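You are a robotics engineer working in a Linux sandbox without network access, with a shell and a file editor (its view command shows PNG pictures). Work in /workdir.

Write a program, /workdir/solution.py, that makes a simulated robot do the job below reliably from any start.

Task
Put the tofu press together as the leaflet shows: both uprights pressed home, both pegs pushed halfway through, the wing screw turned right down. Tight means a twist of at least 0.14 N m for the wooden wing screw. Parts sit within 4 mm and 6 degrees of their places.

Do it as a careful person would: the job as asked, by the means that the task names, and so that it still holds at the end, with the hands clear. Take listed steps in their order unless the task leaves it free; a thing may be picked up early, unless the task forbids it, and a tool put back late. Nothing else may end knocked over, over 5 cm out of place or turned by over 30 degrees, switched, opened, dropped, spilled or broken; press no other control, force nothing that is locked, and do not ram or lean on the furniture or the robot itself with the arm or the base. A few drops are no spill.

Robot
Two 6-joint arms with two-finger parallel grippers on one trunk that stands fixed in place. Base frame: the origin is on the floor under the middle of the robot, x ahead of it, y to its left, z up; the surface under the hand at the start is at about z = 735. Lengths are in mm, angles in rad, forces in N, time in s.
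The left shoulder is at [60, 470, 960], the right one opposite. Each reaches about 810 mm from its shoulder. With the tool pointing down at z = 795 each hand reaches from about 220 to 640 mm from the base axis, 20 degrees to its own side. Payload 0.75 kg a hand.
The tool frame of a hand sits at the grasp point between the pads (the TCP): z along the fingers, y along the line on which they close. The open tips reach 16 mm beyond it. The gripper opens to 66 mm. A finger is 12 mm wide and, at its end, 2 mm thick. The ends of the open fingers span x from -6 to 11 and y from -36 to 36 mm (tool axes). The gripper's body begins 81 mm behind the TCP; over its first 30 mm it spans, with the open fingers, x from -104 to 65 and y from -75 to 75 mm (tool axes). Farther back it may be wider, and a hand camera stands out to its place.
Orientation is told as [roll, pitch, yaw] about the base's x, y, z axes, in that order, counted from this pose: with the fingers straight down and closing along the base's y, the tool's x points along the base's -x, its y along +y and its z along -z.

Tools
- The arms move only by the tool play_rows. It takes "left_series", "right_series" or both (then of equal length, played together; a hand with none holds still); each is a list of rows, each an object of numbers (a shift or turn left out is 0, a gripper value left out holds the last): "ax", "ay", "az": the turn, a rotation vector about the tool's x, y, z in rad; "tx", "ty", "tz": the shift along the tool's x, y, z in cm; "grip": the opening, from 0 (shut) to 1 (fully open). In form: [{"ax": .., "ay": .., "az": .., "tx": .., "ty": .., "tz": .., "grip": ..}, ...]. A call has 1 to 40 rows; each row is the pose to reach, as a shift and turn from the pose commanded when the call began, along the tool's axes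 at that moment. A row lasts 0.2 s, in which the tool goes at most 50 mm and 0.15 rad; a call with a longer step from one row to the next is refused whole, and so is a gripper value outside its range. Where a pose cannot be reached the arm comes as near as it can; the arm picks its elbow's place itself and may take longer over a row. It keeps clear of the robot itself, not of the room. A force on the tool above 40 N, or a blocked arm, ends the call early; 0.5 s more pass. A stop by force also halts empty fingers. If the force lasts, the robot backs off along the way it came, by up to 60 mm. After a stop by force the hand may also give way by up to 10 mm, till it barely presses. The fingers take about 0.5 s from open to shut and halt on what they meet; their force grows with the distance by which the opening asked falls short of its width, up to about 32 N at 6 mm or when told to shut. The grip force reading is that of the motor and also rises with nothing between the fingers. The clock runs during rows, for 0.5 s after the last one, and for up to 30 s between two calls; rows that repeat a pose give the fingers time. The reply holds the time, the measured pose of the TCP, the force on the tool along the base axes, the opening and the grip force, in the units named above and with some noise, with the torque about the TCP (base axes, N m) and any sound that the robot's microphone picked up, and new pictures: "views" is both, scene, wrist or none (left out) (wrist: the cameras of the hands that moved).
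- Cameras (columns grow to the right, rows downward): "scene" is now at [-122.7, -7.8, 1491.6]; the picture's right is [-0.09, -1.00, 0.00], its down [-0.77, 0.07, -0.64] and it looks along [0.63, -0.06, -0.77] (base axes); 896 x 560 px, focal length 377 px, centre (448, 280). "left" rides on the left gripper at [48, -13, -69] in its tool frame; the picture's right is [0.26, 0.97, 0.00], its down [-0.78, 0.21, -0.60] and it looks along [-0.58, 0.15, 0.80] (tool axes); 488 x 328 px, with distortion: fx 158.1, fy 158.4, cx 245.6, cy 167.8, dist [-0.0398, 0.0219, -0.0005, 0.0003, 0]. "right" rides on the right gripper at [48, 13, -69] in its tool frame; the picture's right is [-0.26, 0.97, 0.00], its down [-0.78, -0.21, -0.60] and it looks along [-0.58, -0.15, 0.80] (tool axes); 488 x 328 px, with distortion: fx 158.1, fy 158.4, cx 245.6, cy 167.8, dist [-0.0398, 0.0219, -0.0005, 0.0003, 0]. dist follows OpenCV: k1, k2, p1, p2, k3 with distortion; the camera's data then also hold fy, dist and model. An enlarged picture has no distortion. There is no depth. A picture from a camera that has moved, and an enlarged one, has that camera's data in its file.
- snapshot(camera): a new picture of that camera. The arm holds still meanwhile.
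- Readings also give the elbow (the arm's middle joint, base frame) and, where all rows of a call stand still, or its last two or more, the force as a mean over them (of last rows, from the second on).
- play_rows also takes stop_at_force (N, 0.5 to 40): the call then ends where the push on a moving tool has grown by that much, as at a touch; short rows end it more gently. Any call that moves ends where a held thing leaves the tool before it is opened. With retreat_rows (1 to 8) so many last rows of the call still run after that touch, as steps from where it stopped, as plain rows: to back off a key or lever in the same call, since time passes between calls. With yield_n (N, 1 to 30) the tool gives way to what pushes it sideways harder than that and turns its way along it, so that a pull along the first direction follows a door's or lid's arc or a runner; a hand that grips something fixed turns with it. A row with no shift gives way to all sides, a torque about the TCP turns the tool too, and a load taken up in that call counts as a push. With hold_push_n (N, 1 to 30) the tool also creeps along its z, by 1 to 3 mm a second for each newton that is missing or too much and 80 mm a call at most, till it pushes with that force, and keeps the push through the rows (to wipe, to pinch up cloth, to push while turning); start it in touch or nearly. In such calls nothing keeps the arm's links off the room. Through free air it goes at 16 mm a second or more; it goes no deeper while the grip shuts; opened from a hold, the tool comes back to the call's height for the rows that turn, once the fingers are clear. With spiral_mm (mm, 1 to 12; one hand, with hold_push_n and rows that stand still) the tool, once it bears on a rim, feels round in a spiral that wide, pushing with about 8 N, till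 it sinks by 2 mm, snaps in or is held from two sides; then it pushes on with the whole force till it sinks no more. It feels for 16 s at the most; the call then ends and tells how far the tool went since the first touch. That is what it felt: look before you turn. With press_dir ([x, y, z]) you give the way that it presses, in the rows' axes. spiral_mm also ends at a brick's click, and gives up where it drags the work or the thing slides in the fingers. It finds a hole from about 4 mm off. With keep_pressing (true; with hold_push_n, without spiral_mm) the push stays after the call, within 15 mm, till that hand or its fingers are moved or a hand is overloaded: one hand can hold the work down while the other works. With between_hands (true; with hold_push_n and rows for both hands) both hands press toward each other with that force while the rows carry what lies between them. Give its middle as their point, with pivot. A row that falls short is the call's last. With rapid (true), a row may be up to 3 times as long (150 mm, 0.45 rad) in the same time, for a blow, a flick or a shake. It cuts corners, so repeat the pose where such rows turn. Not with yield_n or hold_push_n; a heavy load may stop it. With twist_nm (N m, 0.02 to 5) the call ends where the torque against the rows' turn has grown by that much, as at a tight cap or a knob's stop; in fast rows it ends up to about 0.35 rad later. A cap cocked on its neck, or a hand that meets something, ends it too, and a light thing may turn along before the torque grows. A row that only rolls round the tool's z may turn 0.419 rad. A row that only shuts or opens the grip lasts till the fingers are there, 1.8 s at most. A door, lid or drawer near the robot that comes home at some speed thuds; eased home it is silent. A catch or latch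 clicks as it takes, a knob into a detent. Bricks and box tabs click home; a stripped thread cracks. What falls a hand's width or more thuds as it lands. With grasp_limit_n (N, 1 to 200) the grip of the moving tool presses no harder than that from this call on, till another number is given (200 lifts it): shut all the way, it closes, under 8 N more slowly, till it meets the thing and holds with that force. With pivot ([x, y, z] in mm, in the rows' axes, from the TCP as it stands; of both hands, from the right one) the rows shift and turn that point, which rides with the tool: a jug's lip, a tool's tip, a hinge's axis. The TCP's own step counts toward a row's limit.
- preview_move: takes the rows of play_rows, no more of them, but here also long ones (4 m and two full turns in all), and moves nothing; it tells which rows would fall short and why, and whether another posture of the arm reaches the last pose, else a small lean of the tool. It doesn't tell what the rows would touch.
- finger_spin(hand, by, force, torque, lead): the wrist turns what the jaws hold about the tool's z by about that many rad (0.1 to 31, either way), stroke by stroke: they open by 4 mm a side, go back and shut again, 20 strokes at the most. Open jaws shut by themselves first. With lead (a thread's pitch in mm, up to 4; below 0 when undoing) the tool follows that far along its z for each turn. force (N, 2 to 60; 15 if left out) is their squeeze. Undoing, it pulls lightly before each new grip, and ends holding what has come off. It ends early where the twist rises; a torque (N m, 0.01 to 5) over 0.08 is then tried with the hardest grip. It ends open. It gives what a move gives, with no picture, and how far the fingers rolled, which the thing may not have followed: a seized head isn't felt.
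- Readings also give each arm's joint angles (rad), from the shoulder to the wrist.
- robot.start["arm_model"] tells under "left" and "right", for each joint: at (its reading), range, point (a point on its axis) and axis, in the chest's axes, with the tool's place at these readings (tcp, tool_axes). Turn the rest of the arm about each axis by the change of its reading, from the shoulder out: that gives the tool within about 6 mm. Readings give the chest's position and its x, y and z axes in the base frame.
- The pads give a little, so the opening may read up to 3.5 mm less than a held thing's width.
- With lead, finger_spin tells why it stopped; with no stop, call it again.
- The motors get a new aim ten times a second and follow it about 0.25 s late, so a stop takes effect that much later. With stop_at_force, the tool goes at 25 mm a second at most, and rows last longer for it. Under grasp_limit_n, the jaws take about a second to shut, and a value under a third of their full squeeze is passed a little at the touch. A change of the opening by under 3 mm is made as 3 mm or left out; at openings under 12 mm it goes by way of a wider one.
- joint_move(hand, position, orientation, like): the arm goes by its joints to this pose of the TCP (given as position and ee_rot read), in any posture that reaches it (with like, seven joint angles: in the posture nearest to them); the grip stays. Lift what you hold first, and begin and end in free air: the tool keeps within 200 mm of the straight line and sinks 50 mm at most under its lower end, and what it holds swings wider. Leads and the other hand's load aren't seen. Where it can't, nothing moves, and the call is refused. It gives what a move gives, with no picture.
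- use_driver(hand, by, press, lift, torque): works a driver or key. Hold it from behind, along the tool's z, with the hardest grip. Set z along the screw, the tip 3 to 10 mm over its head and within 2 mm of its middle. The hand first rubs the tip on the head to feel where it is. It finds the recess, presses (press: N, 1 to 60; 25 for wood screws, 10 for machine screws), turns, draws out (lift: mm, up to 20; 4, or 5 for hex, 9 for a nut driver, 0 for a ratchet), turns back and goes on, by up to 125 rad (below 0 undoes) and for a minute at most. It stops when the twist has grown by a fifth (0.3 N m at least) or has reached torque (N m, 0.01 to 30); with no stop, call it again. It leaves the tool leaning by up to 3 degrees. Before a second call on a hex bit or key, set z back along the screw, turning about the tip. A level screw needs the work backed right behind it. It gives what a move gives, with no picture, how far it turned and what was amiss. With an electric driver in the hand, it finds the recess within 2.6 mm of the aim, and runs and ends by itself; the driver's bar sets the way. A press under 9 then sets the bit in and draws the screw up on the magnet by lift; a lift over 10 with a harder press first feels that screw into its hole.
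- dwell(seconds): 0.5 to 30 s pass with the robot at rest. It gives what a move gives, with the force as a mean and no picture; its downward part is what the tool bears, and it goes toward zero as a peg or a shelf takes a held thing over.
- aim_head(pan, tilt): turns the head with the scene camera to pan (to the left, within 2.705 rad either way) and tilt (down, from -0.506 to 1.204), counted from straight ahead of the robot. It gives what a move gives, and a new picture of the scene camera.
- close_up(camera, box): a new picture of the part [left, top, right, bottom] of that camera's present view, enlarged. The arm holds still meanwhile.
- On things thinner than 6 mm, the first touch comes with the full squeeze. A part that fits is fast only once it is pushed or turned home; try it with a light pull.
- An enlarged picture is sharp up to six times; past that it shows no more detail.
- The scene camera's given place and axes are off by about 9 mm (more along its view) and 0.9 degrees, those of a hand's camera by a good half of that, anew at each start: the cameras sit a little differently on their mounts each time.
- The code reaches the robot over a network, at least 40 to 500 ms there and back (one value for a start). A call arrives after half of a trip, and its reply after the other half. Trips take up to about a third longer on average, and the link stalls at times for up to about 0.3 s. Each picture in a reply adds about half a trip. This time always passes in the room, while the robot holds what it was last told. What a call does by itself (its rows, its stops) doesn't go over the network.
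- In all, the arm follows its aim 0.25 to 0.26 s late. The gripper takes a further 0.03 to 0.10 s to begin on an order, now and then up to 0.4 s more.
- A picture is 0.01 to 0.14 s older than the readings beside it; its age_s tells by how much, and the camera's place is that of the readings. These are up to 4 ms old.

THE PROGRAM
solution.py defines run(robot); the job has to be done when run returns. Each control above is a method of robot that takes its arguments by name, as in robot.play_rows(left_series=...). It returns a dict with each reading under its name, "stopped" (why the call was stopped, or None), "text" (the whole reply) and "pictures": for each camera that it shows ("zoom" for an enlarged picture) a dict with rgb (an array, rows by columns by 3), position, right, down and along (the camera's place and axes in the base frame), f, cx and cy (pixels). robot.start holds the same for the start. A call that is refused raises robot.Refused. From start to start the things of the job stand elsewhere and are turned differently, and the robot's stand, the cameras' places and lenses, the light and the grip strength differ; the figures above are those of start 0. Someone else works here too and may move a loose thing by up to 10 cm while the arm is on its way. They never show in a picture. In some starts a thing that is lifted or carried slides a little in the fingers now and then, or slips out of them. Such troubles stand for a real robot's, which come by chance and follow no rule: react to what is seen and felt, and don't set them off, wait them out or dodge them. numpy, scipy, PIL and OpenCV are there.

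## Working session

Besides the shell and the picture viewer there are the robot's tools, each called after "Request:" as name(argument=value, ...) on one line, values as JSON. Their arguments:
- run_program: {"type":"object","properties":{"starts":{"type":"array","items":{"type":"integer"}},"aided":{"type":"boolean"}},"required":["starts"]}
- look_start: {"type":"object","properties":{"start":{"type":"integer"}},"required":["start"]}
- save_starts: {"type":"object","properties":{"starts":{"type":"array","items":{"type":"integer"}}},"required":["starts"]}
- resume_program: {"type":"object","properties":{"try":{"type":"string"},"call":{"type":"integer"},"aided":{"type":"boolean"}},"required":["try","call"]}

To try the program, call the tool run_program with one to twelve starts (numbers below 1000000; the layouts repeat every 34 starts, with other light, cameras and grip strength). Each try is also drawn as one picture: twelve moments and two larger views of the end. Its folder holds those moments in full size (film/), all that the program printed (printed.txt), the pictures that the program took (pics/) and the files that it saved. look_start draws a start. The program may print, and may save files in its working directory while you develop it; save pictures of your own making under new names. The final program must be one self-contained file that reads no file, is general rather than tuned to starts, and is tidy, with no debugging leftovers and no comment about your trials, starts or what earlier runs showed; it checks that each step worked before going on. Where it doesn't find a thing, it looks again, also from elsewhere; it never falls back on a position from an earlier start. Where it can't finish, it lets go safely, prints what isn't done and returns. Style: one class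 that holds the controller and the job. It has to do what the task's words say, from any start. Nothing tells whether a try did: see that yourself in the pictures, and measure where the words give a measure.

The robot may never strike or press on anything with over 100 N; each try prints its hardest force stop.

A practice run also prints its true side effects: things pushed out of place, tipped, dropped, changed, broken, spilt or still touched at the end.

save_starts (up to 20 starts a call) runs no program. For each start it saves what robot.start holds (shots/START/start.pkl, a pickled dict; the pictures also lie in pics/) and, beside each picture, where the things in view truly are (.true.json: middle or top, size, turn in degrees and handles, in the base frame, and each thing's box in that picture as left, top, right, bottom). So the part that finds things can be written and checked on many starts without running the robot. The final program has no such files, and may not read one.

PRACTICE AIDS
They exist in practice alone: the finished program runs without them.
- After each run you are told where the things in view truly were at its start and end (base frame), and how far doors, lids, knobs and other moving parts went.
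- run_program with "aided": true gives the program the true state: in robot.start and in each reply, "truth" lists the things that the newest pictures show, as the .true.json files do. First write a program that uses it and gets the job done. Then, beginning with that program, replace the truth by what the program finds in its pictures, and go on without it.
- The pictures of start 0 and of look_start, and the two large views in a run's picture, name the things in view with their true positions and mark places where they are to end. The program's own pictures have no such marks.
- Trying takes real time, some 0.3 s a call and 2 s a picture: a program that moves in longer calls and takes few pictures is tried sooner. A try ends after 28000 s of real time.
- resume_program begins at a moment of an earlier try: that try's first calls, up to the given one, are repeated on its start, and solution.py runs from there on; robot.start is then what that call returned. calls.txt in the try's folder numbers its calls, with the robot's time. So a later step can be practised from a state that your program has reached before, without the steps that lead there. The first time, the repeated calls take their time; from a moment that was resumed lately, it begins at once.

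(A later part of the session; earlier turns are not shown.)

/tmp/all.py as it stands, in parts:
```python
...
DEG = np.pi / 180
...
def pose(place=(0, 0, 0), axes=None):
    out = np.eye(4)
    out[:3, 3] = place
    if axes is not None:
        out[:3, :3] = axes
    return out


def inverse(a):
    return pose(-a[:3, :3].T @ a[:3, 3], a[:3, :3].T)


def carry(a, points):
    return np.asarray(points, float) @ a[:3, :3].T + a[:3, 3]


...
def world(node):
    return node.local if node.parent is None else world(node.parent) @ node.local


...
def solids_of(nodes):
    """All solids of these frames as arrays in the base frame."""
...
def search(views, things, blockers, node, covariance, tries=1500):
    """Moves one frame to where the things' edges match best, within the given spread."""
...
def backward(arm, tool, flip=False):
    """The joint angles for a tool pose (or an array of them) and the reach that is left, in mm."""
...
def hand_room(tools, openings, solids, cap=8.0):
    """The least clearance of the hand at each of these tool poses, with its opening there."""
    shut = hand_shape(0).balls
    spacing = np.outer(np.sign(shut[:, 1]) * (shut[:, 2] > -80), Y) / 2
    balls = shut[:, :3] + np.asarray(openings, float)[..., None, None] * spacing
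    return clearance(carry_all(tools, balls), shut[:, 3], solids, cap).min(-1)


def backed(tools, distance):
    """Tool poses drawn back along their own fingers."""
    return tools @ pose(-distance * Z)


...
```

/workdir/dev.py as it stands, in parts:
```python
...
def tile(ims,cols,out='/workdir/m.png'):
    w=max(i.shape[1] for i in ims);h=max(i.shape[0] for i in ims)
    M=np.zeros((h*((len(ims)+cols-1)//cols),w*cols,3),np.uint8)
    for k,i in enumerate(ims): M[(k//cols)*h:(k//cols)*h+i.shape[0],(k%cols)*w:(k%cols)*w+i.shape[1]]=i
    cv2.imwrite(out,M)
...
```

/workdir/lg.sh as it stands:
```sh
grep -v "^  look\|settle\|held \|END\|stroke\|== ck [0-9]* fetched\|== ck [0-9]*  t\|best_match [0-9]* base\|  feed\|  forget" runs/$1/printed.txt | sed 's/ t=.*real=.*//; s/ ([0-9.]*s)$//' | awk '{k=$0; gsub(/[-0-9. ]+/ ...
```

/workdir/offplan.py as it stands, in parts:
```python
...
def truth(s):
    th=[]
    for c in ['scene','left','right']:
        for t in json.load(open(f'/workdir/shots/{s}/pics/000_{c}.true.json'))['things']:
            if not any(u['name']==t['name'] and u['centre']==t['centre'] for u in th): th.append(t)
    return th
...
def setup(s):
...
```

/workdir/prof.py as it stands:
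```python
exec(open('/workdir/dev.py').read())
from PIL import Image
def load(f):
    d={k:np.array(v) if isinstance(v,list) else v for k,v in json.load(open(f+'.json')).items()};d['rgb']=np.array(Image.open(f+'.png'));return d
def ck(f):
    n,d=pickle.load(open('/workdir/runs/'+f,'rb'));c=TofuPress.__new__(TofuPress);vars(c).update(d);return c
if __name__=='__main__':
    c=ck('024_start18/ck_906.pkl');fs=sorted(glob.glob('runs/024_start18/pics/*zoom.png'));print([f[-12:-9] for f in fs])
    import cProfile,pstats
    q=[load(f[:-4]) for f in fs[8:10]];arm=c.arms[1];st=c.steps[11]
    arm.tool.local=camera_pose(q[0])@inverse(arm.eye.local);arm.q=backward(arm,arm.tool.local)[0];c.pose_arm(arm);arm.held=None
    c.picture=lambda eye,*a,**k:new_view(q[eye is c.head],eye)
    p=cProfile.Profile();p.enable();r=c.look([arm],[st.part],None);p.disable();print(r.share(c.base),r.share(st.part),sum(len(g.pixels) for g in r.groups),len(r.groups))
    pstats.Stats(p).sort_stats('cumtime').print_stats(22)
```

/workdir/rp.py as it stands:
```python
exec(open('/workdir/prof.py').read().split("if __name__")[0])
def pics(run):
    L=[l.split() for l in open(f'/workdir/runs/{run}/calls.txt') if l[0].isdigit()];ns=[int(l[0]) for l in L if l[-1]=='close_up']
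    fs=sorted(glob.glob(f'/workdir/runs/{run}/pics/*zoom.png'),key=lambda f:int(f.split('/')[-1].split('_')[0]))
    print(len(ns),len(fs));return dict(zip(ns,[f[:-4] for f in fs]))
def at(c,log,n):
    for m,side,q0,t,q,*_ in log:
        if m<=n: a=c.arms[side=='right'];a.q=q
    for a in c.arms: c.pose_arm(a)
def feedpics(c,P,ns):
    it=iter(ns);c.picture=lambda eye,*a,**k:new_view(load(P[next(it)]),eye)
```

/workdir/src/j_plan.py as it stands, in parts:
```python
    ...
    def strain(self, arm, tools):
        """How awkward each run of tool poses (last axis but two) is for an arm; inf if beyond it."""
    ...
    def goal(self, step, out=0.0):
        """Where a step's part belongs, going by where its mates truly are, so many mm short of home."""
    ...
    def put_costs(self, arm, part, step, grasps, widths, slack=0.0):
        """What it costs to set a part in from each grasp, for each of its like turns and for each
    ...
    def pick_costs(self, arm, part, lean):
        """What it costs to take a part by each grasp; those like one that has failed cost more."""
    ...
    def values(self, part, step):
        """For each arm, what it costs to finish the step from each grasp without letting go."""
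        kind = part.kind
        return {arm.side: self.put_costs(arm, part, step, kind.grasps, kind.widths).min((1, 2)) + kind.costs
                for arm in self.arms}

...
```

View /workdir/m.png

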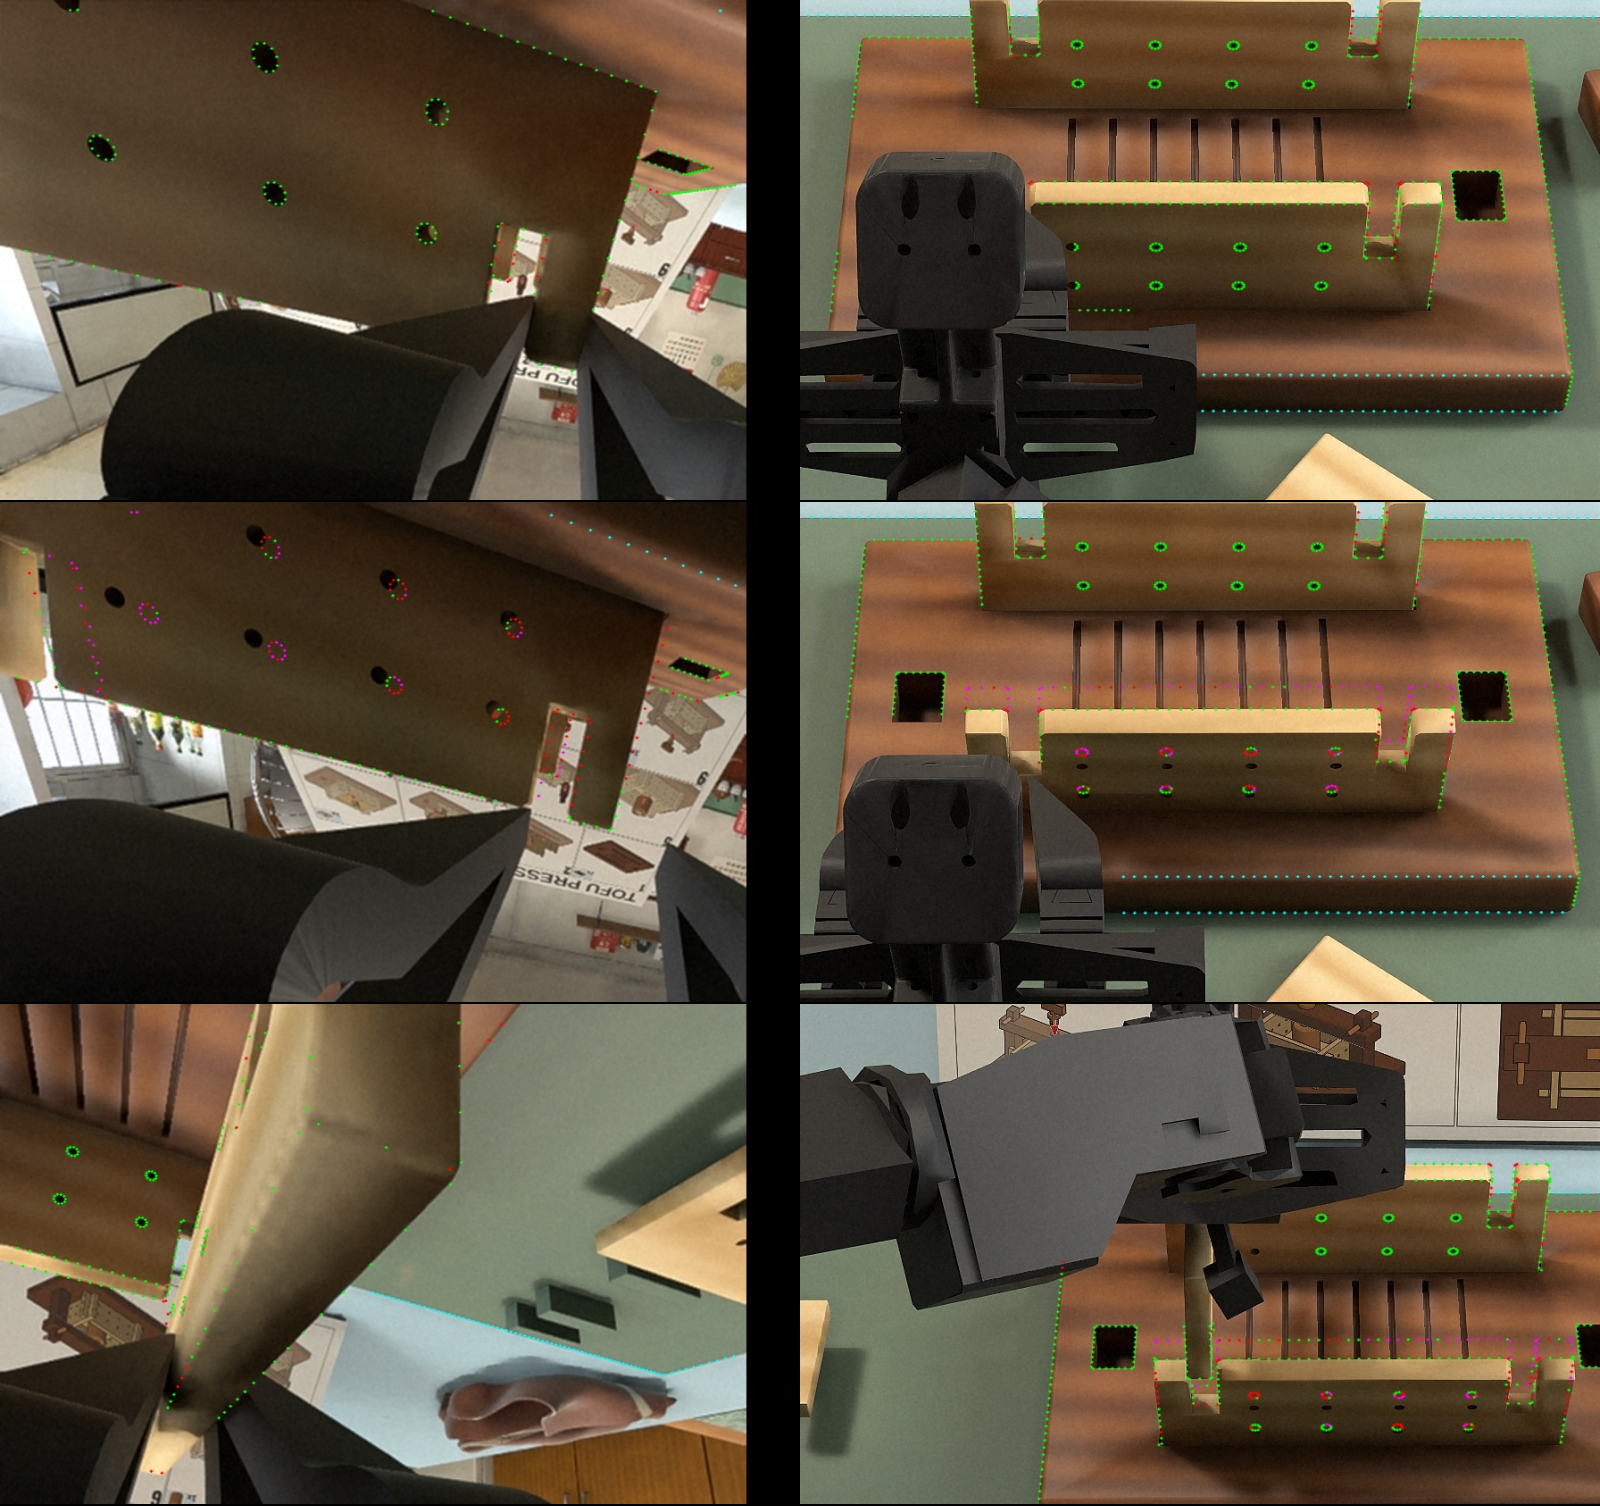

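```bash
cd /workdir; cat > /tmp/st.py <<'E'
import glob,re,collections
D=collections.defaultdict(list)
for f in sorted(glob.glob('runs/02[6-9]_*/printed.txt')+glob.glob('runs/03*_*/printed.txt')):
    L=open(f).read().split('\n')
    for i,l in enumerate(L):
        if l.startswith(' DONE') :
            j=i-1
            while j>0 and not L[j].startswith('  look'): j-=1
            name=l[6:].split(':')[0];k=name.replace('far ','').replace('near ','').replace('left ','').replace('right ','')
            m=re.search(r'\| '+k+r' \S+ (\S+)',L[j])
            if m: D[k].append((float(m.group(1)),f[5:-12],L[j].split()[1]))
for k,v in D.items():
    v.sort();print(k,len(v),[f'{a:.2f}' for a,_,_ in v[:12]],'med',v[len(v)//2][0],[b[4:]+':'+n for a,b,n in v[:3]])
E
python3 /tmp/st.py; bash lg.sh 031_start137 | cut -c1-110 | head -70
```

```text
wing screw 10 ['0.52', '0.71', '0.81', '0.81', '0.82', '0.83', '0.83', '0.84', '0.85', '0.86'] med 0.83 ['start109:974', 'start114:1119', 'start132:846']
peg 34 ['0.80', '0.85', '0.86', '0.87', '0.88', '0.88', '0.88', '0.88', '0.89', '0.90', '0.90', '0.90'] med 0.91 ['start114:1123', 'start147:556', 'start114:660']
long side 29 ['0.49', '0.71', '0.74', '0.76', '0.81', '0.82', '0.82', '0.82', '0.83', '0.83', '0.84', '0.84'] med 0.84 ['start141:159', 'start138:200', 'start109:134']
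short side 24 ['0.79', '0.80', '0.86', '0.87', '0.88', '0.89', '0.89', '0.89', '0.90', '0.91', '0.91', '0.91'] med 0.91 ['start138:368', 'start112:233', 'start105:246']
plate 13 ['0.89', '0.91', '0.94', '0.94', '0.94', '0.94', '0.94', '0.95', '0.95', '0.96', '0.96', '0.96'] med 0.94 ['start147:232', 'start132:271', 'start117:258']
block 13 ['0.51', '0.87', '0.89', '0.92', '0.93', '0.94', '0.94', '0.94', '0.95', '0.98', '0.98', '0.99'] med 0.94 ['start105:331', 'start109:329', 'start109:333']
upright 26 ['0.86', '0.87', '0.90', '0.91', '0.91', '0.92', '0.92', '0.92', '0.93', '0.93', '0.93', '0.93'] med 0.93 ['start112:427', 'start114:555', 'start114:478']
beam 12 ['0.92', '0.93', '0.94', '0.95', '0.95', '0.96', '0.96', '0.96', '0.96', '0.97', '0.97', '0.97'] med 0.96 ['start109:489', 'start137:556', 'start117:426']
  find 7 beam [ 602.9 -298.9  773.2] [ 1.  -0.   0.1] 0.66
  find 8 plate [ 504.6 -243.   766.5] [-0.  0.  1.] 0.93
  find 9 upright [324.2 237.8 760.2] [ 0. -1. -0.] 0.89
  find 10 upright [415.4 390.6 760.1] [ 0.  1. -0.] 0.83
  find 11 block [ 352.1 -442.8  774.3] [ 0. -0.  1.] 0.83
  find 12 wing screw [ 498.5 -370.5  762.5] [ 0.5 -0.8 -0.2] 0.76
  base [541.7   2.1 771. ] [ 0.3 -0.  -0.2  1.5  0.1 -0.4] [-0.   0.3 -0.5 -1.6  0.3 -2. ]
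== ck 34 prepared
## far long side
  plan long side left cost 5.2 direct True w10.0 pad [ 0. 76. 20.] tilt 50
  plan long side left cost 6.5 direct True w10.0 pad [ 0. 76. 20.] tilt 40
  grasp 43 left w10.0 gap 9.0 F32.4 tilt 50
 DONE far long side: out -0.1 lag 0.1 aside 1.0 askew 0.2
## near long side
  plan long side left cost 2.8 direct True w10.0 pad [ 0.  0. 21.] tilt 40
  grasp 81 left w10.0 gap 9.0 F32.9 tilt 40
  INJECT drop 85 [631.5 302.4 833.4]
near long side: the long side has slipped
== ck 88 trouble
  find 93 long side NONE
  find 98 beam NONE
  find 101 long side [601.  303.  769.4] [ 1. -0.  0.] 0.43
  plan long side left cost 7.9 direct True w14.6 pad [-4.  77.7 27. ] tilt 0
near long side: the fingers missed the long side
== ck 115 trouble
  find 121 beam [ 617.6 -303.9  759.2] [0. 0. 1.] 0.94
  find 122 long side NONE
  find 129 long side [596.8 305.5 769.5] [ 1.  -0.1 -0. ] 0.38
  plan long side left cost 10.9 direct True w14.6 pad [-4.  77.7 27. ] tilt 1
near long side: the fingers missed the long side
== ck 143 trouble
near long side: no long side is in sight that could be taken
== ck 164 trouble
near long side: no long side is in sight that could be taken
== ck 182 trouble
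near long side: no long side is in sight that could be taken
GIVE UP near long side
## plate
  plan plate right cost 3.2 direct True w21.6 pad [0. 0. 9.] tilt 40
  grasp 211 right w21.6 gap 20.8 F32.8 tilt 40
  INJECT drop 215 [ 503.6 -240.9  821.6]
plate: the plate has slipped
== ck 218 trouble
  find 225 plate [ 504.1 -241.6  766.3] [-0.  0.  1.] 0.93
  plan plate right cost 3.2 direct True w21.6 pad [0. 0. 9.] tilt 40
  grasp 234 right w21.6 gap 20.8 F33.2 tilt 40
 DONE plate: out 0.4 lag 0.6 aside 2.3 askew 0.2
## block
  plan block right cost 2.5 direct True w44.0 pad [0. 0. 0.] tilt 40
  grasp 271 right w44.0 gap 42.6 F32.6 tilt 40
  INJECT drop 275 [ 358.1 -434.9  836.7]
block: the block has slipped
== ck 278 trouble
  find 284 block [ 357.8 -435.2  774.6] [ 0. -0.  1.] 0.84
  plan block right cost 2.5 direct True w44.0 pad [0. 0. 0.] tilt 40
  grasp 293 right w44.0 gap 42.1 F32.6 tilt 40
 DONE block: out 0.5 lag 0.6 aside 0.4 askew 0.4
## left upright
  plan upright left cost 2.4 direct True w32.0 pad [ 0.  0. 10.] tilt 30
  plan upright left cost 2.6 direct True w24.0 pad [ 0.  0. 38.] tilt 40
  grasp 337 left w32.0 gap 31.0 F32.8 tilt 30
  INJECT drop 341 [325.2 237.5 804.9]
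left upright: the upright has slipped
== ck 344 trouble
  find 350 upright [324.3 237.3 760.6] [ 0. -1.  0.] 0.89
  plan upright left cost 2.6 direct True w24.0 pad [ 0.  0. 38.] tilt 40
  plan upright left cost 2.3 direct True w32.0 pad [ 0.  0. 10.] tilt 30
  grasp 359 left w32.0 gap 31.0 F32.8 tilt 30
   SOUND 391 heard: snap
 DONE left upright: out 0.1 lag 0.1 aside 0.6 askew 0.6
```

```bash
cd /workdir; cat > w11.py <<'E'
exec(open('/workdir/rp.py').read())
def after(run,n,count=2):
    P=pics(run);L={int(l.split()[0]):l for l in open(f'/workdir/runs/{run}/calls.txt') if l[0].isdigit()}
    ns=[k for k in sorted(P) if k>n];out=[]
    for k in ns:
        p=load(P[k])
        if p['rgb'].shape[1]==896 and p['f']<1000: out.append((k,p))
        if len(out)==count: break
    return out
if __name__=='__main__':
    ims=[]
    for run,n in (('031_start137',88),('031_start147',90),('031_start137',769)):
        for k,p in after(run,n): print(run,k,p['f']);ims.append(p['rgb'][...,::-1].copy())
    tile(ims,2)
E
python3 w11.py
```

```text
357 357
231 231
357 357Traceback (most recent call last):
  File "/workdir/w11.py", line 14, in <module>
    tile(ims,2)
    ~~~~^^^^^^^
  File "<string>", line 19, in tile
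ValueError: max() iterable argument is empty
```

View /workdir/m.png

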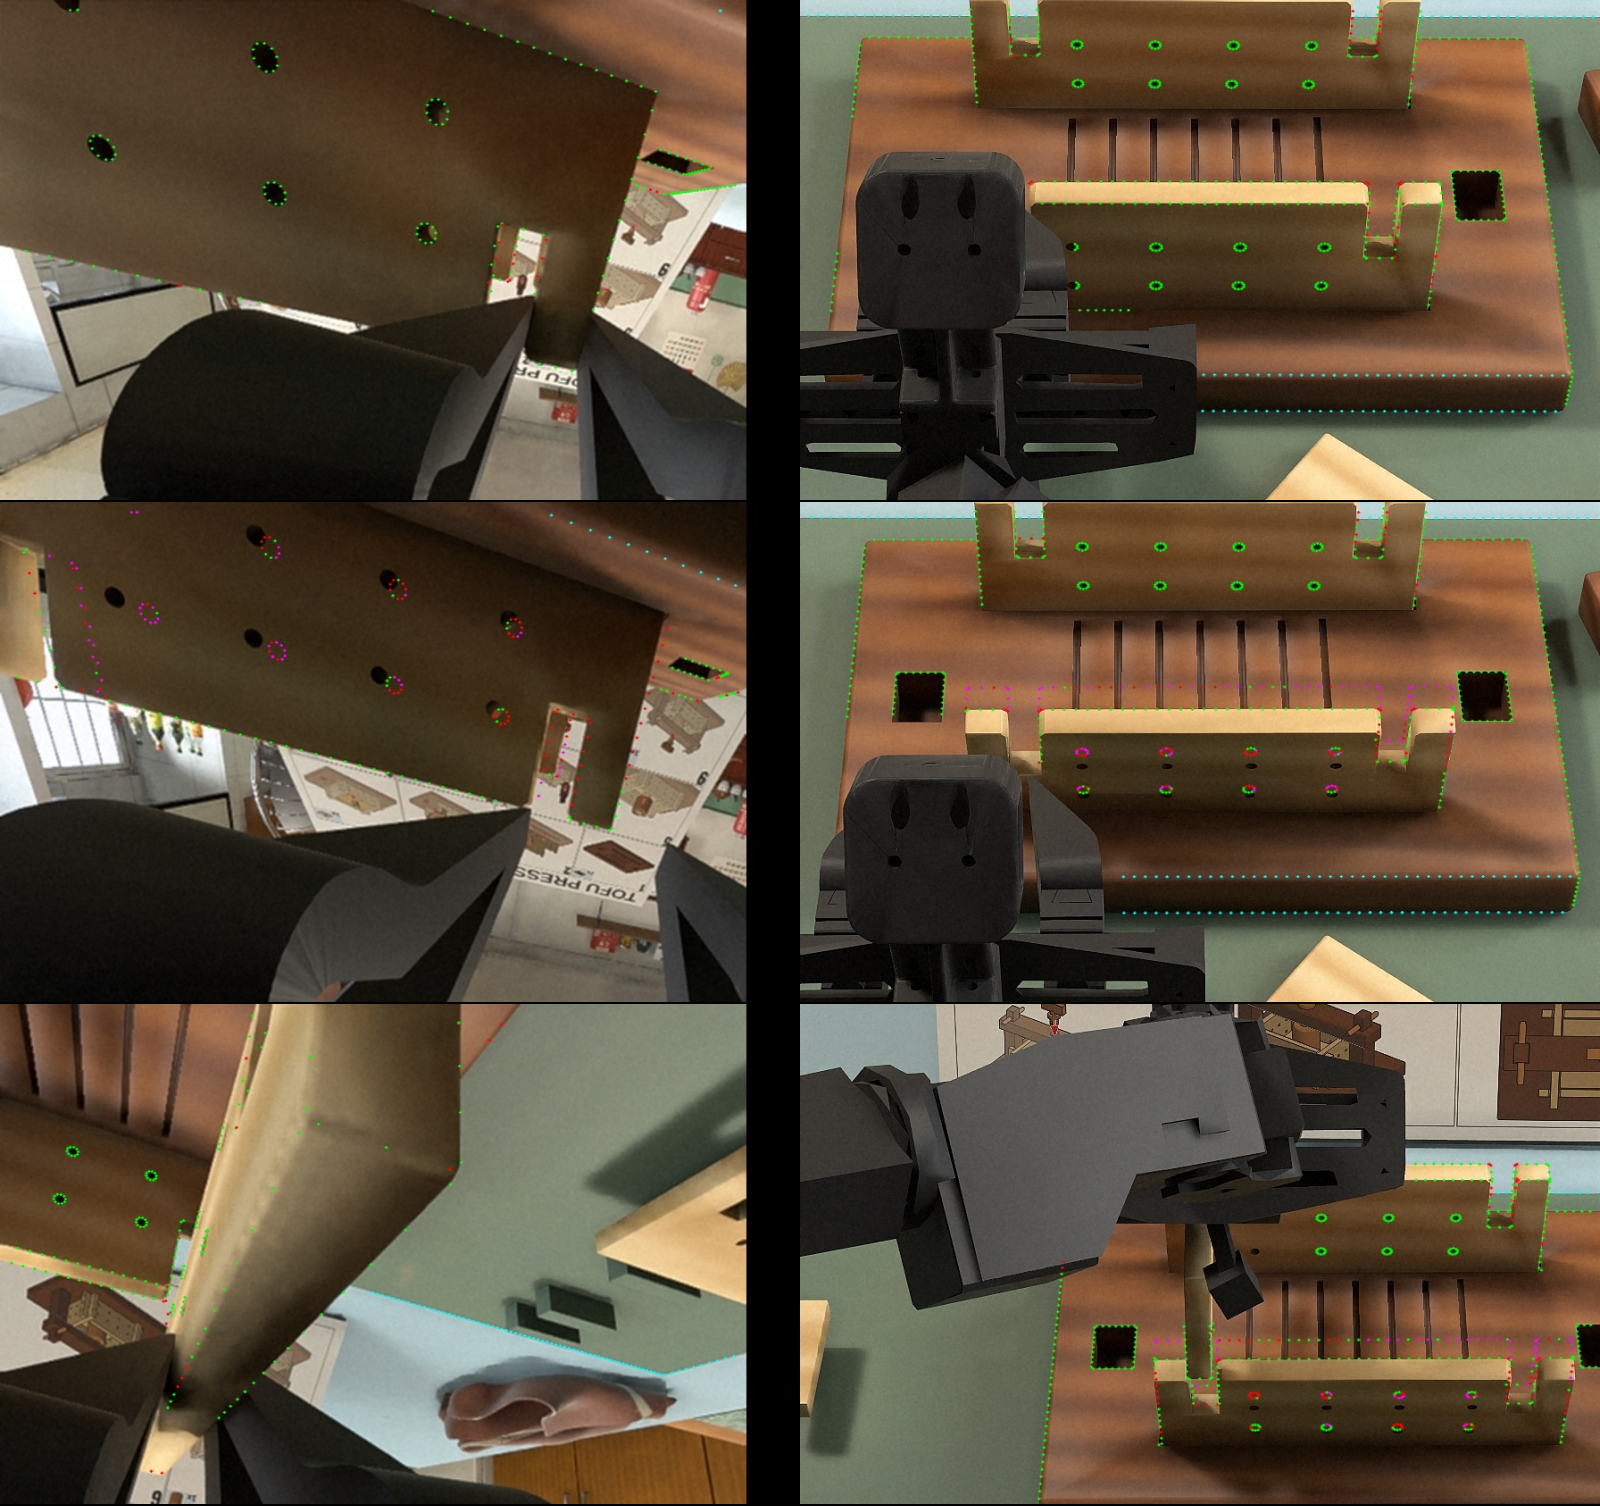

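```bash
cd /workdir; sed -i "s/p\['f'\]<1000/p['f']<1500/" w11.py; sed -i 's/    tile(ims,2)/    tile([cv2.resize(i,None,fx=.85,fy=.85,interpolation=cv2.INTER_AREA) for i in ims],2)/' w11.py; python3 w11.py
```

```text
357 357
031_start137 91 1150.6
031_start137 92 1146.0
231 231
031_start147 93 1154.2
031_start147 94 1158.0
357 357
031_start137 770 1150.1
031_start137 771 1145.4
```

View /workdir/m.png

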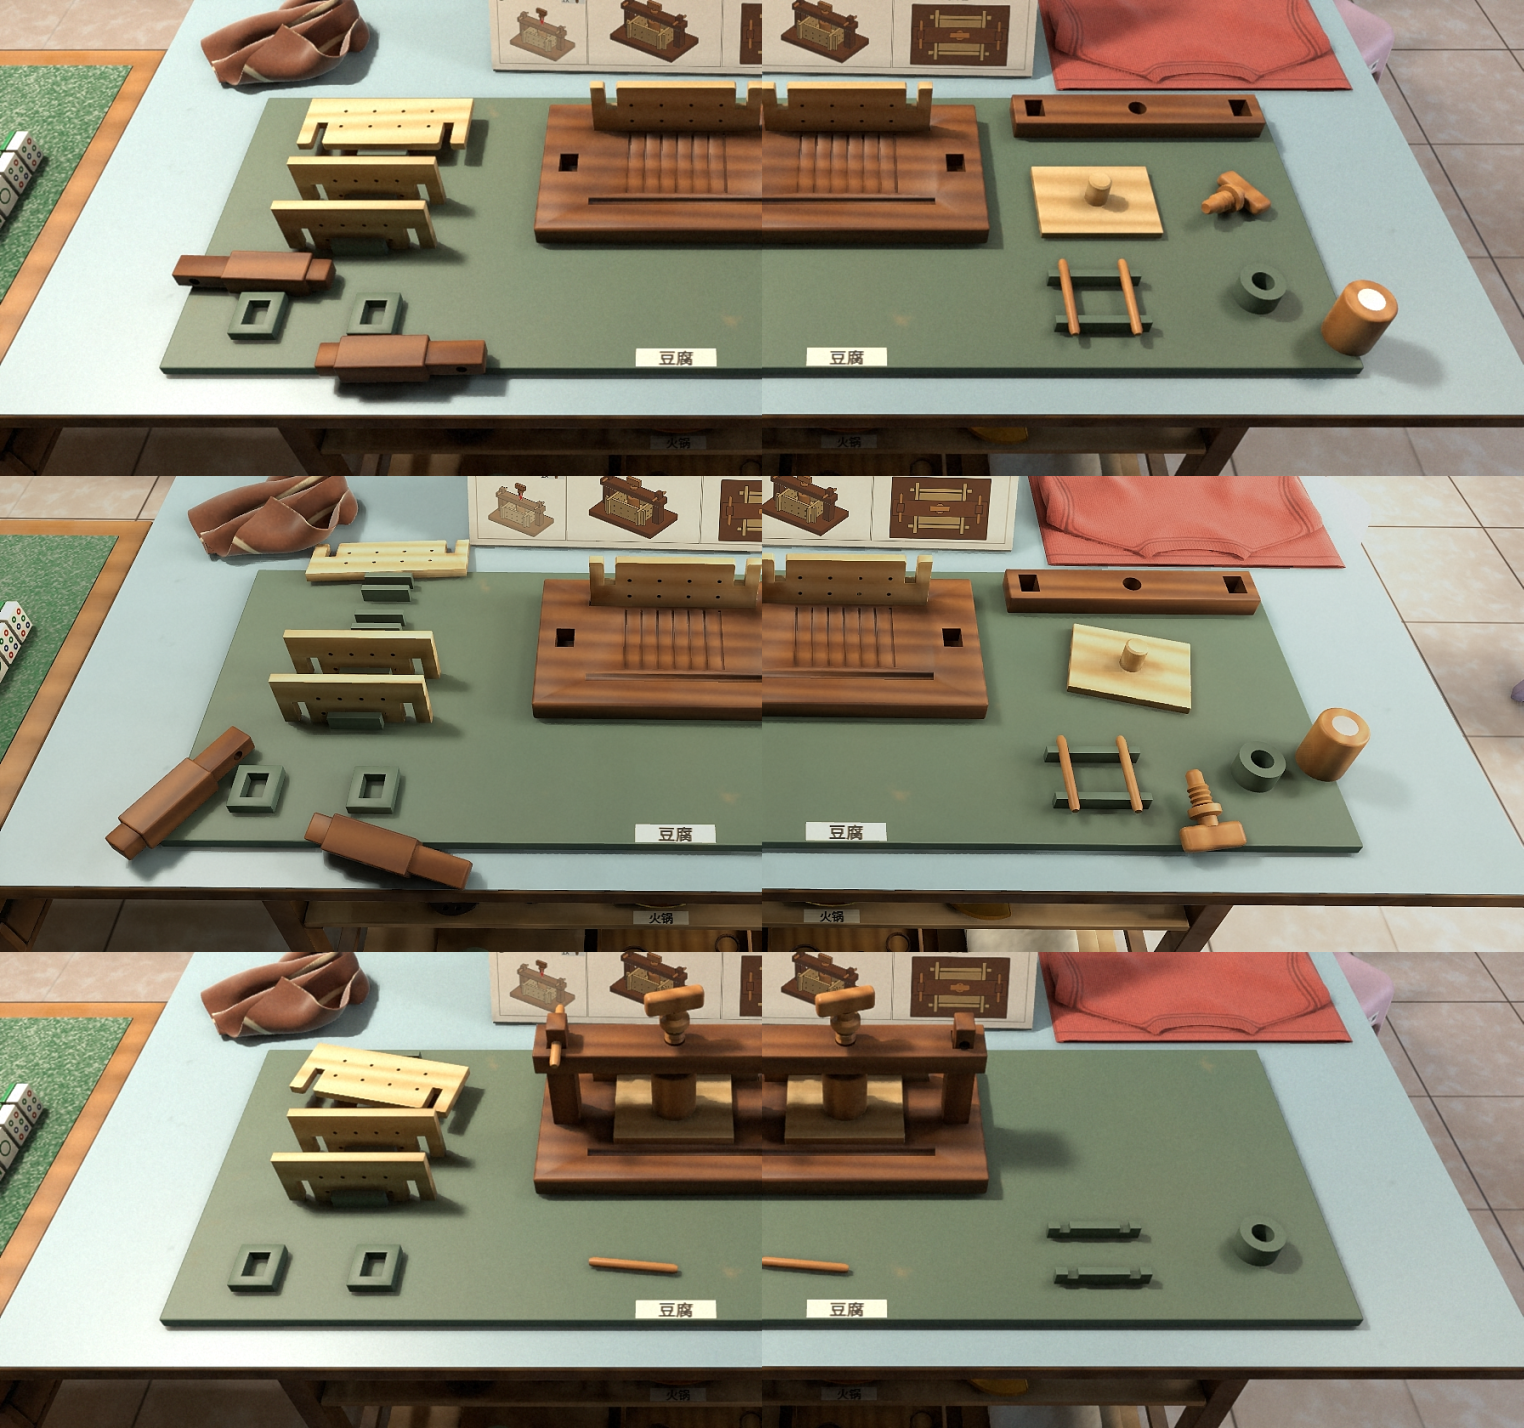

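```bash
cd /workdir; for d in runs/02[0-9]_* runs/030_*; do grep -H "^[a-z ]*: \(the\|no\|there\) " $d/printed.txt | sed 's/printed.txt//; s/runs\///' | sort | uniq -c; done | cut -c1-140; tail -5 runs/030_start109/printed.txt; ls runs/030_start109; grep -n "upright" runs/031_start141/printed.txt | grep -v look | tail -22 | cut -c1-120
```

```text
      1 027_start18/:right peg: the peg is not where it was
      1 027_start18/:right peg: the right peg is out of reach
      8 028_start109/:plate: no plate is in sight that could be taken
      1 028_start109/:plate: the plate does not sit in its place
      1 028_start109/:plate: the plate is not where it was
      6 028_start114/:plate: no plate is in sight that could be taken
      1 028_start114/:plate: the plate does not sit in its place
      1 028_start114/:plate: the plate is not where it should be
      1 028_start114/:wing screw: the wing screw does not come tight
      9 028_start114/:wing screw: the wing screw is out of reach
      4 029_start106/:near long side: no long side is in sight that could be taken
      2 029_start106/:near long side: the fingers missed the long side
      1 029_start106/:near long side: the left arm was stopped: stopped in row 5 (left hand): the held thing left the tool; the commanded po
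      3 029_start106/:near long side: the long side is not where it was
      6 029_start109/:left peg: the left peg is out of reach
      1 029_start109/:left peg: the peg does not go in
      1 029_start109/:left peg: the peg is not where it should be
      1 029_start109/:plate: the plate is not where it was
      1 029_start109/:right peg: no peg is in sight that could be taken
      4 029_start114/:left upright: the upright is not where it was
      1 029_start114/:wing screw: the base is not where it was
      9 030_start106/:wing screw: the wing screw has slipped
      1 030_start106/:wing screw: the wing screw is not where it was
      1 030_start132/:block: the right arm was stopped: stopped in row 9 (right hand): the held thing left the tool; the commanded pose is n
 END beam: out -0.3 lag 0.4 aside 0.6 askew 0.7
 END left peg: out 0.3 lag 0.4 aside 0.5 askew 0.8
 END right peg: out -0.5 lag -0.3 aside 0.6 askew 2.8
 END wing screw: out -0.8 lag -0.8 aside 0.9 askew 0.3
base [603.   -7.9 771.3] 1.8 t=1943.6 calls 1017 real=3876
calls.txt
ck_101.pkl
ck_1016.pkl
ck_122.pkl
ck_135.pkl
ck_179.pkl
ck_215.pkl
ck_245.pkl
ck_260.pkl
ck_287.pkl
ck_301.pkl
ck_329.pkl
ck_34.pkl
ck_344.pkl
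ck_371.pkl
ck_403.pkl
ck_431.pkl
ck_465.pkl
ck_489.pkl
ck_524.pkl
ck_556.pkl
ck_568.pkl
ck_617.pkl
ck_631.pkl
ck_652.pkl
ck_67.pkl
ck_86.pkl
ck_974.pkl
ck_995.pkl
film
film.png
looks
pics
printed.txt
solution.py
472:  forget upright
473:right upright: no upright is in sight that could be taken
478:  find 1210 upright [253.6 244.1 753.4] [-0. -1. -0.] 0.95
479:  plan upright left cost inf direct True w32.0 pad [  0.   0. -38.] tilt 90 (0.1s)
480:  forget upright
481:right upright: no upright is in sight that could be taken
484:  find 1213 upright [253.3 243.9 754.1] [-0. -1.  0.] 0.94
485:  plan upright left cost inf direct True w32.0 pad [  0.   0. -38.] tilt 90 (0.1s)
486:  forget upright
487:right upright: no upright is in sight that could be taken
490:  find 1216 upright [253.1 243.8 754.6] [-0. -1.  0.] 0.94
496:  plan upright left cost inf direct True w32.0 pad [  0.   0. -38.] tilt 90 (0.1s)
497:  forget upright
498:right upright: no upright is in sight that could be taken
502:  find 1241 upright [253.4 244.  754. ] [-0. -1.  0.] 0.94
503:  plan upright left cost inf direct True w32.0 pad [  0.   0. -38.] tilt 90 (0.1s)
504:  forget upright
505:right upright: no upright is in sight that could be taken
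506:GIVE UP right upright
519:  find 1262 upright [253.7 244.1 753.5] [-0. -1. -0.] 0.95
546:Not done: far long side, near long side, left short side, right short side, plate, block, right upright, beam, right
549: END left upright: out 0.3 lag 0.3 aside 0.3 askew 0.4
```

```bash
cd /workdir; export OMP_NUM_THREADS=1 OPENBLAS_NUM_THREADS=1; (python3 offplan.py $(seq 0 2 33) > /tmp/p0.txt &  python3 offplan.py $(seq 1 2 33) > /tmp/p1.txt; wait); cat /tmp/p0.txt /tmp/p1.txt | sort -n | awk -F'|' '{o=$1; for(i=2;i<=NF;i++){ if ($i ~ /inf|NOMEET|\?|[lr](1[5-9]|[2-9][0-9]) /) o=o "|" $i}; print o}' | cut -c1-200
```

```text
0 [540.0, -80.0] 
1 [540.0, 20.0] 
2 [490.0, -30.0] 
3 [540.0, -80.0] 
4 [490.0, -30.0] 
5 [490.0, -30.0] 
6 [490.0, -30.0] 
7 [590.0, -30.0] | beam r15 w44 t40L 
8 [490.0, -30.0] | wing scre linf w15 t90 26
9 [490.0, -30.0] 
10 [590.0, -80.0] 
11 [540.0, -30.0] 
12 [590.0, 20.0] | plate linf w22 t80 | block linf w44 t180 | beam r17 w44 t40L H12 w44 
13 [540.0, -80.0] 
14 [540.0, -80.0] | wing scre linf w15 t91 23
15 [440.0, -30.0] 
16 [490.0, 20.0] 
17 [490.0, -30.0] | wing scre linf w15 t90 26
18 [490.0, -30.0] 
19 [490.0, 20.0] | left upri l16 w24 t30 H16 w26 BRIDGE 
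20 [540.0, -80.0] | right upr linf w32 t90 
21 [440.0, 70.0] 
22 [540.0, -80.0] 
23 [440.0, -30.0] 
24 [540.0, -30.0] 
25 [490.0, 70.0] | right peg r9 w8 t10 H9 w8 ? 57
26 [490.0, -30.0] 
27 [490.0, 20.0] | wing scre linf w15 t90 35
28 [540.0, -80.0] 
29 [540.0, -80.0] 
30 [490.0, -30.0] 
31 [540.0, -30.0] 
32 [540.0, -80.0] 
33 [490.0, -30.0] /workdir/offplan.py:32: RuntimeWarning: invalid value encountered in arccos
  tilt=np.arccos(-(world(p)@g)[2,2])/DEG
```

```bash
cd /workdir; export OMP_NUM_THREADS=1 OPENBLAS_NUM_THREADS=1; cat > w12.py <<'E'
exec(open('/workdir/offplan.py').read().split("if __name__")[0])
def why(c,p):
    k=p.kind;at=world(p)@k.grasps;tools=np.stack([at,backed(at,18),backed(at,40),pose(30*Z)@at],1)
    print(p.name,world(p)[:3,3],'kit',carry(inverse(c.base.local),world(p)[:3,3]),'z',world(p)[:3,2],'x',world(p)[:3,0],'low',carry(world(p),p.shape.skin)[:,2].min())
    for a in c.arms:
        s=c.strain(a,tools);ok=np.isfinite(s)
        if not ok.any(): print(' ',a.side,'no reach');continue
        nodes=[c.trunk,c.table,c.board,c.base]+[q for q in c.parts if q is not p]
        R=np.array([hand_room(tools[ok],k.openings[ok,None],solids_of([n])).min(1) for n in nodes]);b=R.min(0).argmax()
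        print(' ',a.side,ok.sum(),'best room',R.min(0).max().round(1),'by',[(i,nodes[i].name,R[i,b].round(1)) for i in range(len(nodes)) if R[i,b]<2],'finite',np.isfinite(c.pick_costs(a,p,np.eye(4))).sum())
if __name__=='__main__':
  for s,names in ((8,'wing'),(14,'wing'),(17,'wing'),(27,'wing'),(20,'upri'),(12,'plat'),(12,'bloc')):
    c,B=setup(s);print('---',s,[(t['name'],t['centre'],t['yaw'],t['tilt']) for t in truth(s) if names in t['name']])
    for p in c.parts:
        if names in p.name: why(c,p)
  c=ck('031_start141/ck_34.pkl') if 0 else None
E
python3 w12.py
```

```text
--- 8 [('wooden wing screw', [381.0, -501.0, 749.0], 101.0, 88)]
wing screw [ 381. -501.  749.] kit [-109. -471.  -22.] z [-0.98 -0.19  0.03] x [-0.03 -0.01 -1.  ] low 734.9823537992058
  left no reach
  right 342 best room -0.0 by [(1, '', np.float32(-0.0)), (2, '', np.float32(0.3))] finite 0
--- 14 [('wooden wing screw', [392.0, -548.0, 749.0], -112.0, 84)]
wing screw [ 392. -548.  749.] kit [-148. -468.  -22.] z [ 0.92 -0.37  0.1 ] x [ 0.1  -0.04 -0.99] low 734.9982971173935
  left no reach
  right 330 best room 0.0 by [(1, '', np.float32(0.0)), (2, '', np.float32(0.3))] finite 0
--- 17 [('wooden wing screw', [313.0, -499.0, 749.0], 92.0, 88)]
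wing screw [ 313. -499.  749.] kit [-177. -469.  -22.] z [-1.   -0.03  0.03] x [-0.03 -0.   -1.  ] low 734.9823537992058
  left no reach
  right 411 best room -0.0 by [(1, '', np.float32(-0.0)), (2, '', np.float32(0.3))] finite 0
--- 27 [('wooden wing screw', [323.0, -449.0, 749.0], 83.0, 89)]
wing screw [ 323. -449.  749.] kit [-167. -469.  -22.] z [-0.99  0.12  0.02] x [-0.02  0.   -1.  ] low 734.9890429629826
  left no reach
  right 398 best room -0.1 by [(1, '', np.float32(-0.1)), (2, '', np.float32(0.2))] finite 0
--- 20 [('press upright', [304.0, 285.0, 754.0], -175.0, 90), ('press upright', [415.0, 255.0, 760.0], 89.0, 90)]
upright [304. 285. 754.] kit [-236.  365.  -17.] z [-1.   -0.09  0.  ] x [ 0.09 -1.   -0.  ] low 741.0
  left 241 best room 8.0 by [] finite 33
  right no reach
upright [415. 255. 760.] kit [-125.  335.  -11.] z [0.02 1.   0.  ] x [-1.    0.02 -0.  ] low 747.0
  left 263 best room -1.3 by [(1, '', np.float32(-1.3)), (2, '', np.float32(-1.2))] finite 0
  right no reach
--- 12 [('pressing plate', [555.0, -225.0, 766.0], -90.0, 0)]
plate [ 555. -225.  766.] kit [ -35. -245.   -5.] z [0. 0. 1.] x [1. 0. 0.] low 747.0
  left no reach
  right 457 best room 8.0 by [] finite 318
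--- 12 [('pressure block', [383.0, -385.0, 775.0], 150.0, 0)]
block [ 383. -385.  775.] kit [-207. -405.    4.] z [0. 0. 1.] x [-0.5  -0.87  0.  ] low 747.0
  left no reach
  right 1023 best room 8.0 by [] finite 700
```

```bash
cd /workdir; export OMP_NUM_THREADS=1 OPENBLAS_NUM_THREADS=1; cat > w13.py <<'E'
exec(open('/workdir/w12.py').read().split("if __name__")[0])
for s in (12,7,10):
  c,B=setup(s)
  for st in c.steps:
    ps=[p for p in c.parts if p.kind is st.kind and not p.step];p=ps[0]
    v=c.values(p,st);o=f'{s} {st.name}'
    for a in c.arms:
        k=p.kind;x=v[a.side];i=x.argmin();tool=c.goal(st,st.lasts[0])@k.twins@k.grasps[i]
        pc=c.put_costs(a,p,st,k.grasps[i:i+1],k.widths[i:i+1])[0];tw,la=np.unravel_index(pc.argmin(),pc.shape)
        o+=f' | {a.side} n={np.isfinite(x).sum()} min {x.min():.1f} last {st.lasts[la]} left {backward(a,tool[tw])[1]:.0f} tilt {np.arccos(-tool[tw,2,2])/DEG:.0f}'
    print(o);p.local=c.goal(st);p.home=st.home;p.step=st;st.part=p
E
python3 w13.py; grep -h "plan plate\|plan block\|meet\|DONE plate\|^  base" runs/029_start114/printed.txt runs/028_start114/printed.txt | head -20
```

```text
  base [586.6  11.  771. ] [ 0.2  0.  -0.2  1.1 -0.9 -1.1] [ 0.3  0.2 -0.1 -2.   1.2  2.7]
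  meet cost 10.7 w10.0 pad [  0. -14. -23.] at [430.1 -53.3 858.2] (0.4s)
  plan plate right cost 13.3 direct True w21.6 pad [0. 0. 9.] tilt 40 (0.2s)
 DONE plate: out -1.2 lag -0.4 aside 0.6 askew 0.9
  plan block right cost 5.8 direct True w44.0 pad [ 0.  0. 15.] tilt 40 (0.6s)
  meet cost 9.0 w18.0 pad [ 0.  0. 38.] at [410.4  14.8 847.7] (0.3s)
  meet cost 9.3 w8.0 pad [  0.   0. -34.] at [432.6 -58.4 845.7] (3.1s)
  base [586.5  11.2 771. ] [ 0.3 -0.1 -0.1  1.1 -0.8 -1.1] [ 0.3  0.1  0.1 -2.1  1.1  2.7]
  meet cost 10.5 w10.0 pad [  0. -14. -23.] at [430.1 -53.3 858.2] (0.4s)
  plan plate right cost 13.3 direct True w21.6 pad [0. 0. 9.] tilt 40 (0.2s)
  plan plate left cost inf direct True w21.6 pad [0. 0. 9.] tilt 80 (0.1s)
  plan plate left cost inf direct True w21.6 pad [0. 0. 9.] tilt 80 (0.1s)
  plan plate left cost inf direct True w21.6 pad [0. 0. 9.] tilt 80 (0.1s)
  plan plate left cost inf direct True w21.6 pad [0. 0. 9.] tilt 80 (0.1s)
  plan plate left cost inf direct True w21.6 pad [0. 0. 9.] tilt 80 (0.1s)
  plan plate left cost inf direct True w21.6 pad [0. 0. 9.] tilt 80 (0.1s)
 DONE plate: out -0.5 lag 0.7 aside 2.2 askew 1.3
  plan block right cost 5.6 direct True w44.0 pad [ 0.  0. 15.] tilt 40 (0.3s)
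  meet cost 9.0 w18.0 pad [ 0.  0. 38.] at [410.4  14.8 847.7] (0.3s)
  meet cost 9.2 w8.0 pad [  0.   0. -34.] at [445.7  64.3 857.5] (3.2s)Traceback (most recent call last):
  File "/workdir/w13.py", line 1, in <module>
    exec(open('/workdir/w12.py').read().split("if __name__")[0])
    ~~~~^^^^^^^^^^^^^^^^^^^^^^^^^^^^^^^^^^^^^^^^^^^^^^^^^^^^^^^^
  File "<string>", line 1
    exec(open('/workdir/offplan.py').read().split("
                                                  ^
SyntaxError: unterminated string literal (detected at line 1)
```

```bash
cd /workdir; export OMP_NUM_THREADS=1 OPENBLAS_NUM_THREADS=1; sed -i '1s/.*/exec(open("\/workdir\/offplan.py").read().split("\\nif __name__")[0])/' w13.py w12.py; python3 w13.py | cut -c1-150
```

```text
12 far long side | left n=16 min 6.7 last 0 left 62 tilt 60 | right n=6 min 9.2 last 0 left 34 tilt 60
12 near long side | left n=110 min 1.8 last 0 left 46 tilt 50 | right n=94 min 2.4 last 0 left 50 tilt 50
12 left short side | left n=202 min 1.5 last 0 left 51 tilt 40 | right n=0 min inf last 0 left -145 tilt nan
12 right short side | left n=0 min inf last 0 left -116 tilt nan | right n=152 min 3.0 last 0 left 40 tilt 50
12 plate | left n=30 min 8.6 last 20 left 39 tilt 40 | right n=2 min 15.4 last 20 left 16 tilt 40
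12 block | left n=72 min 2.7 last 0 left 38 tilt 40 | right n=0 min inf last 0 left -209 tilt 180
12 left upright | left n=192 min 1.4 last 0 left 83 tilt 40 | right n=0 min inf last 0 left -282 tilt 180
12 right upright | left n=0 min inf last 0 left -251 tilt 180 | right n=150 min 1.6 last 0 left 72 tilt 50
12 beam | left n=30 min 4.3 last 0 left 40 tilt 60 | right n=10 min 5.7 last 0 left 27 tilt 60
12 left peg | left n=1608 min 1.8 last 0 left 141 tilt 60 | right n=336 min 12.0 last 26 left 25 tilt 77
12 right peg | left n=768 min 3.6 last 0 left 57 tilt 80 | right n=1560 min 1.9 last 0 left 111 tilt 60
12 wing screw | left n=224 min 1.2 last 18.5 left 89 tilt 90 | right n=174 min 1.4 last 18.5 left 83 tilt 90
7 far long side | left n=0 min inf last 0 left -263 tilt 180 | right n=18 min 6.6 last 0 left 69 tilt 60
7 near long side | left n=62 min 2.6 last 0 left 52 tilt 60 | right n=126 min 1.6 last 0 left 51 tilt 50
7 left short side | left n=132 min 3.5 last 0 left 33 tilt 50 | right n=0 min inf last 0 left -109 tilt nan
7 right short side | left n=0 min inf last 0 left -153 tilt nan | right n=220 min 1.4 last 0 left 58 tilt 40
7 plate | left n=0 min inf last 0 left -13 tilt 80 | right n=50 min 8.0 last 12 left 33 tilt 40
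7 block | left n=0 min inf last 0 left -210 tilt 180 | right n=96 min 2.5 last 0 left 45 tilt 40
7 left upright | left n=130 min 1.6 last 0 left 68 tilt 50 | right n=0 min inf last 0 left -249 tilt 180
7 right upright | left n=0 min inf last 0 left -284 tilt 180 | right n=208 min 1.4 last 0 left 90 tilt 40
7 beam | left n=6 min 6.9 last 0 left 23 tilt 60 | right n=30 min 4.0 last 0 left 36 tilt 60
7 left peg | left n=1512 min 1.9 last 0 left 103 tilt 60 | right n=912 min 3.3 last 0 left 65 tilt 80
7 right peg | left n=192 min 13.8 last 26 left 23 tilt 79 | right n=1608 min 1.8 last 0 left 148 tilt 60
7 wing screw | left n=162 min 1.5 last 18.5 left 76 tilt 90 | right n=228 min 1.1 last 18.5 left 97 tilt 90
10 far long side | left n=0 min inf last 0 left -295 tilt 180 | right n=18 min 6.2 last 0 left 109 tilt 70
10 near long side | left n=22 min 4.4 last 0 left 41 tilt 60 | right n=192 min 1.1 last 0 left 74 tilt 50
10 left short side | left n=16 min 10.1 last 18 left 38 tilt 60 | right n=92 min 6.8 last 9 left 26 tilt 50
10 right short side | left n=0 min inf last 0 left -190 tilt nan | right n=262 min 1.2 last 0 left 71 tilt 30
10 plate | left n=0 min inf last 0 left -39 tilt 80 | right n=110 min 3.8 last 0 left 25 tilt 30
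10 block | left n=0 min inf last 0 left -242 tilt 180 | right n=192 min 1.8 last 0 left 67 tilt 40
10 left upright | left n=46 min 2.5 last 0 left 43 tilt 60 | right n=0 min inf last 0 left -218 tilt 180
10 right upright | left n=0 min inf last 0 left -319 tilt 180 | right n=248 min 1.2 last 0 left 62 tilt 20
10 beam | left n=0 min inf last 0 left -267 tilt 180 | right n=44 min 3.3 last 0 left 44 tilt 50
10 left peg | left n=1464 min 2.1 last 0 left 112 tilt 76 | right n=1248 min 2.7 last 0 left 93 tilt 83
10 right peg | left n=0 min inf last 0 left -114 tilt 90 | right n=1608 min 1.8 last 0 left 172 tilt 76
10 wing screw | left n=88 min 3.0 last 18.5 left 50 tilt 80 | right n=252 min 0.9 last 18.5 left 133 tilt 90/workdir/w13.py:10: RuntimeWarning: invalid value encountered in arccos
  o+=f' | {a.side} n={np.isfinite(x).sum()} min {x.min():.1f} last {st.lasts[la]} left {backward(a,tool[tw])[1]:.0f} tilt {np.arccos(-tool[tw,2,2])/DEG:.0f}'
```

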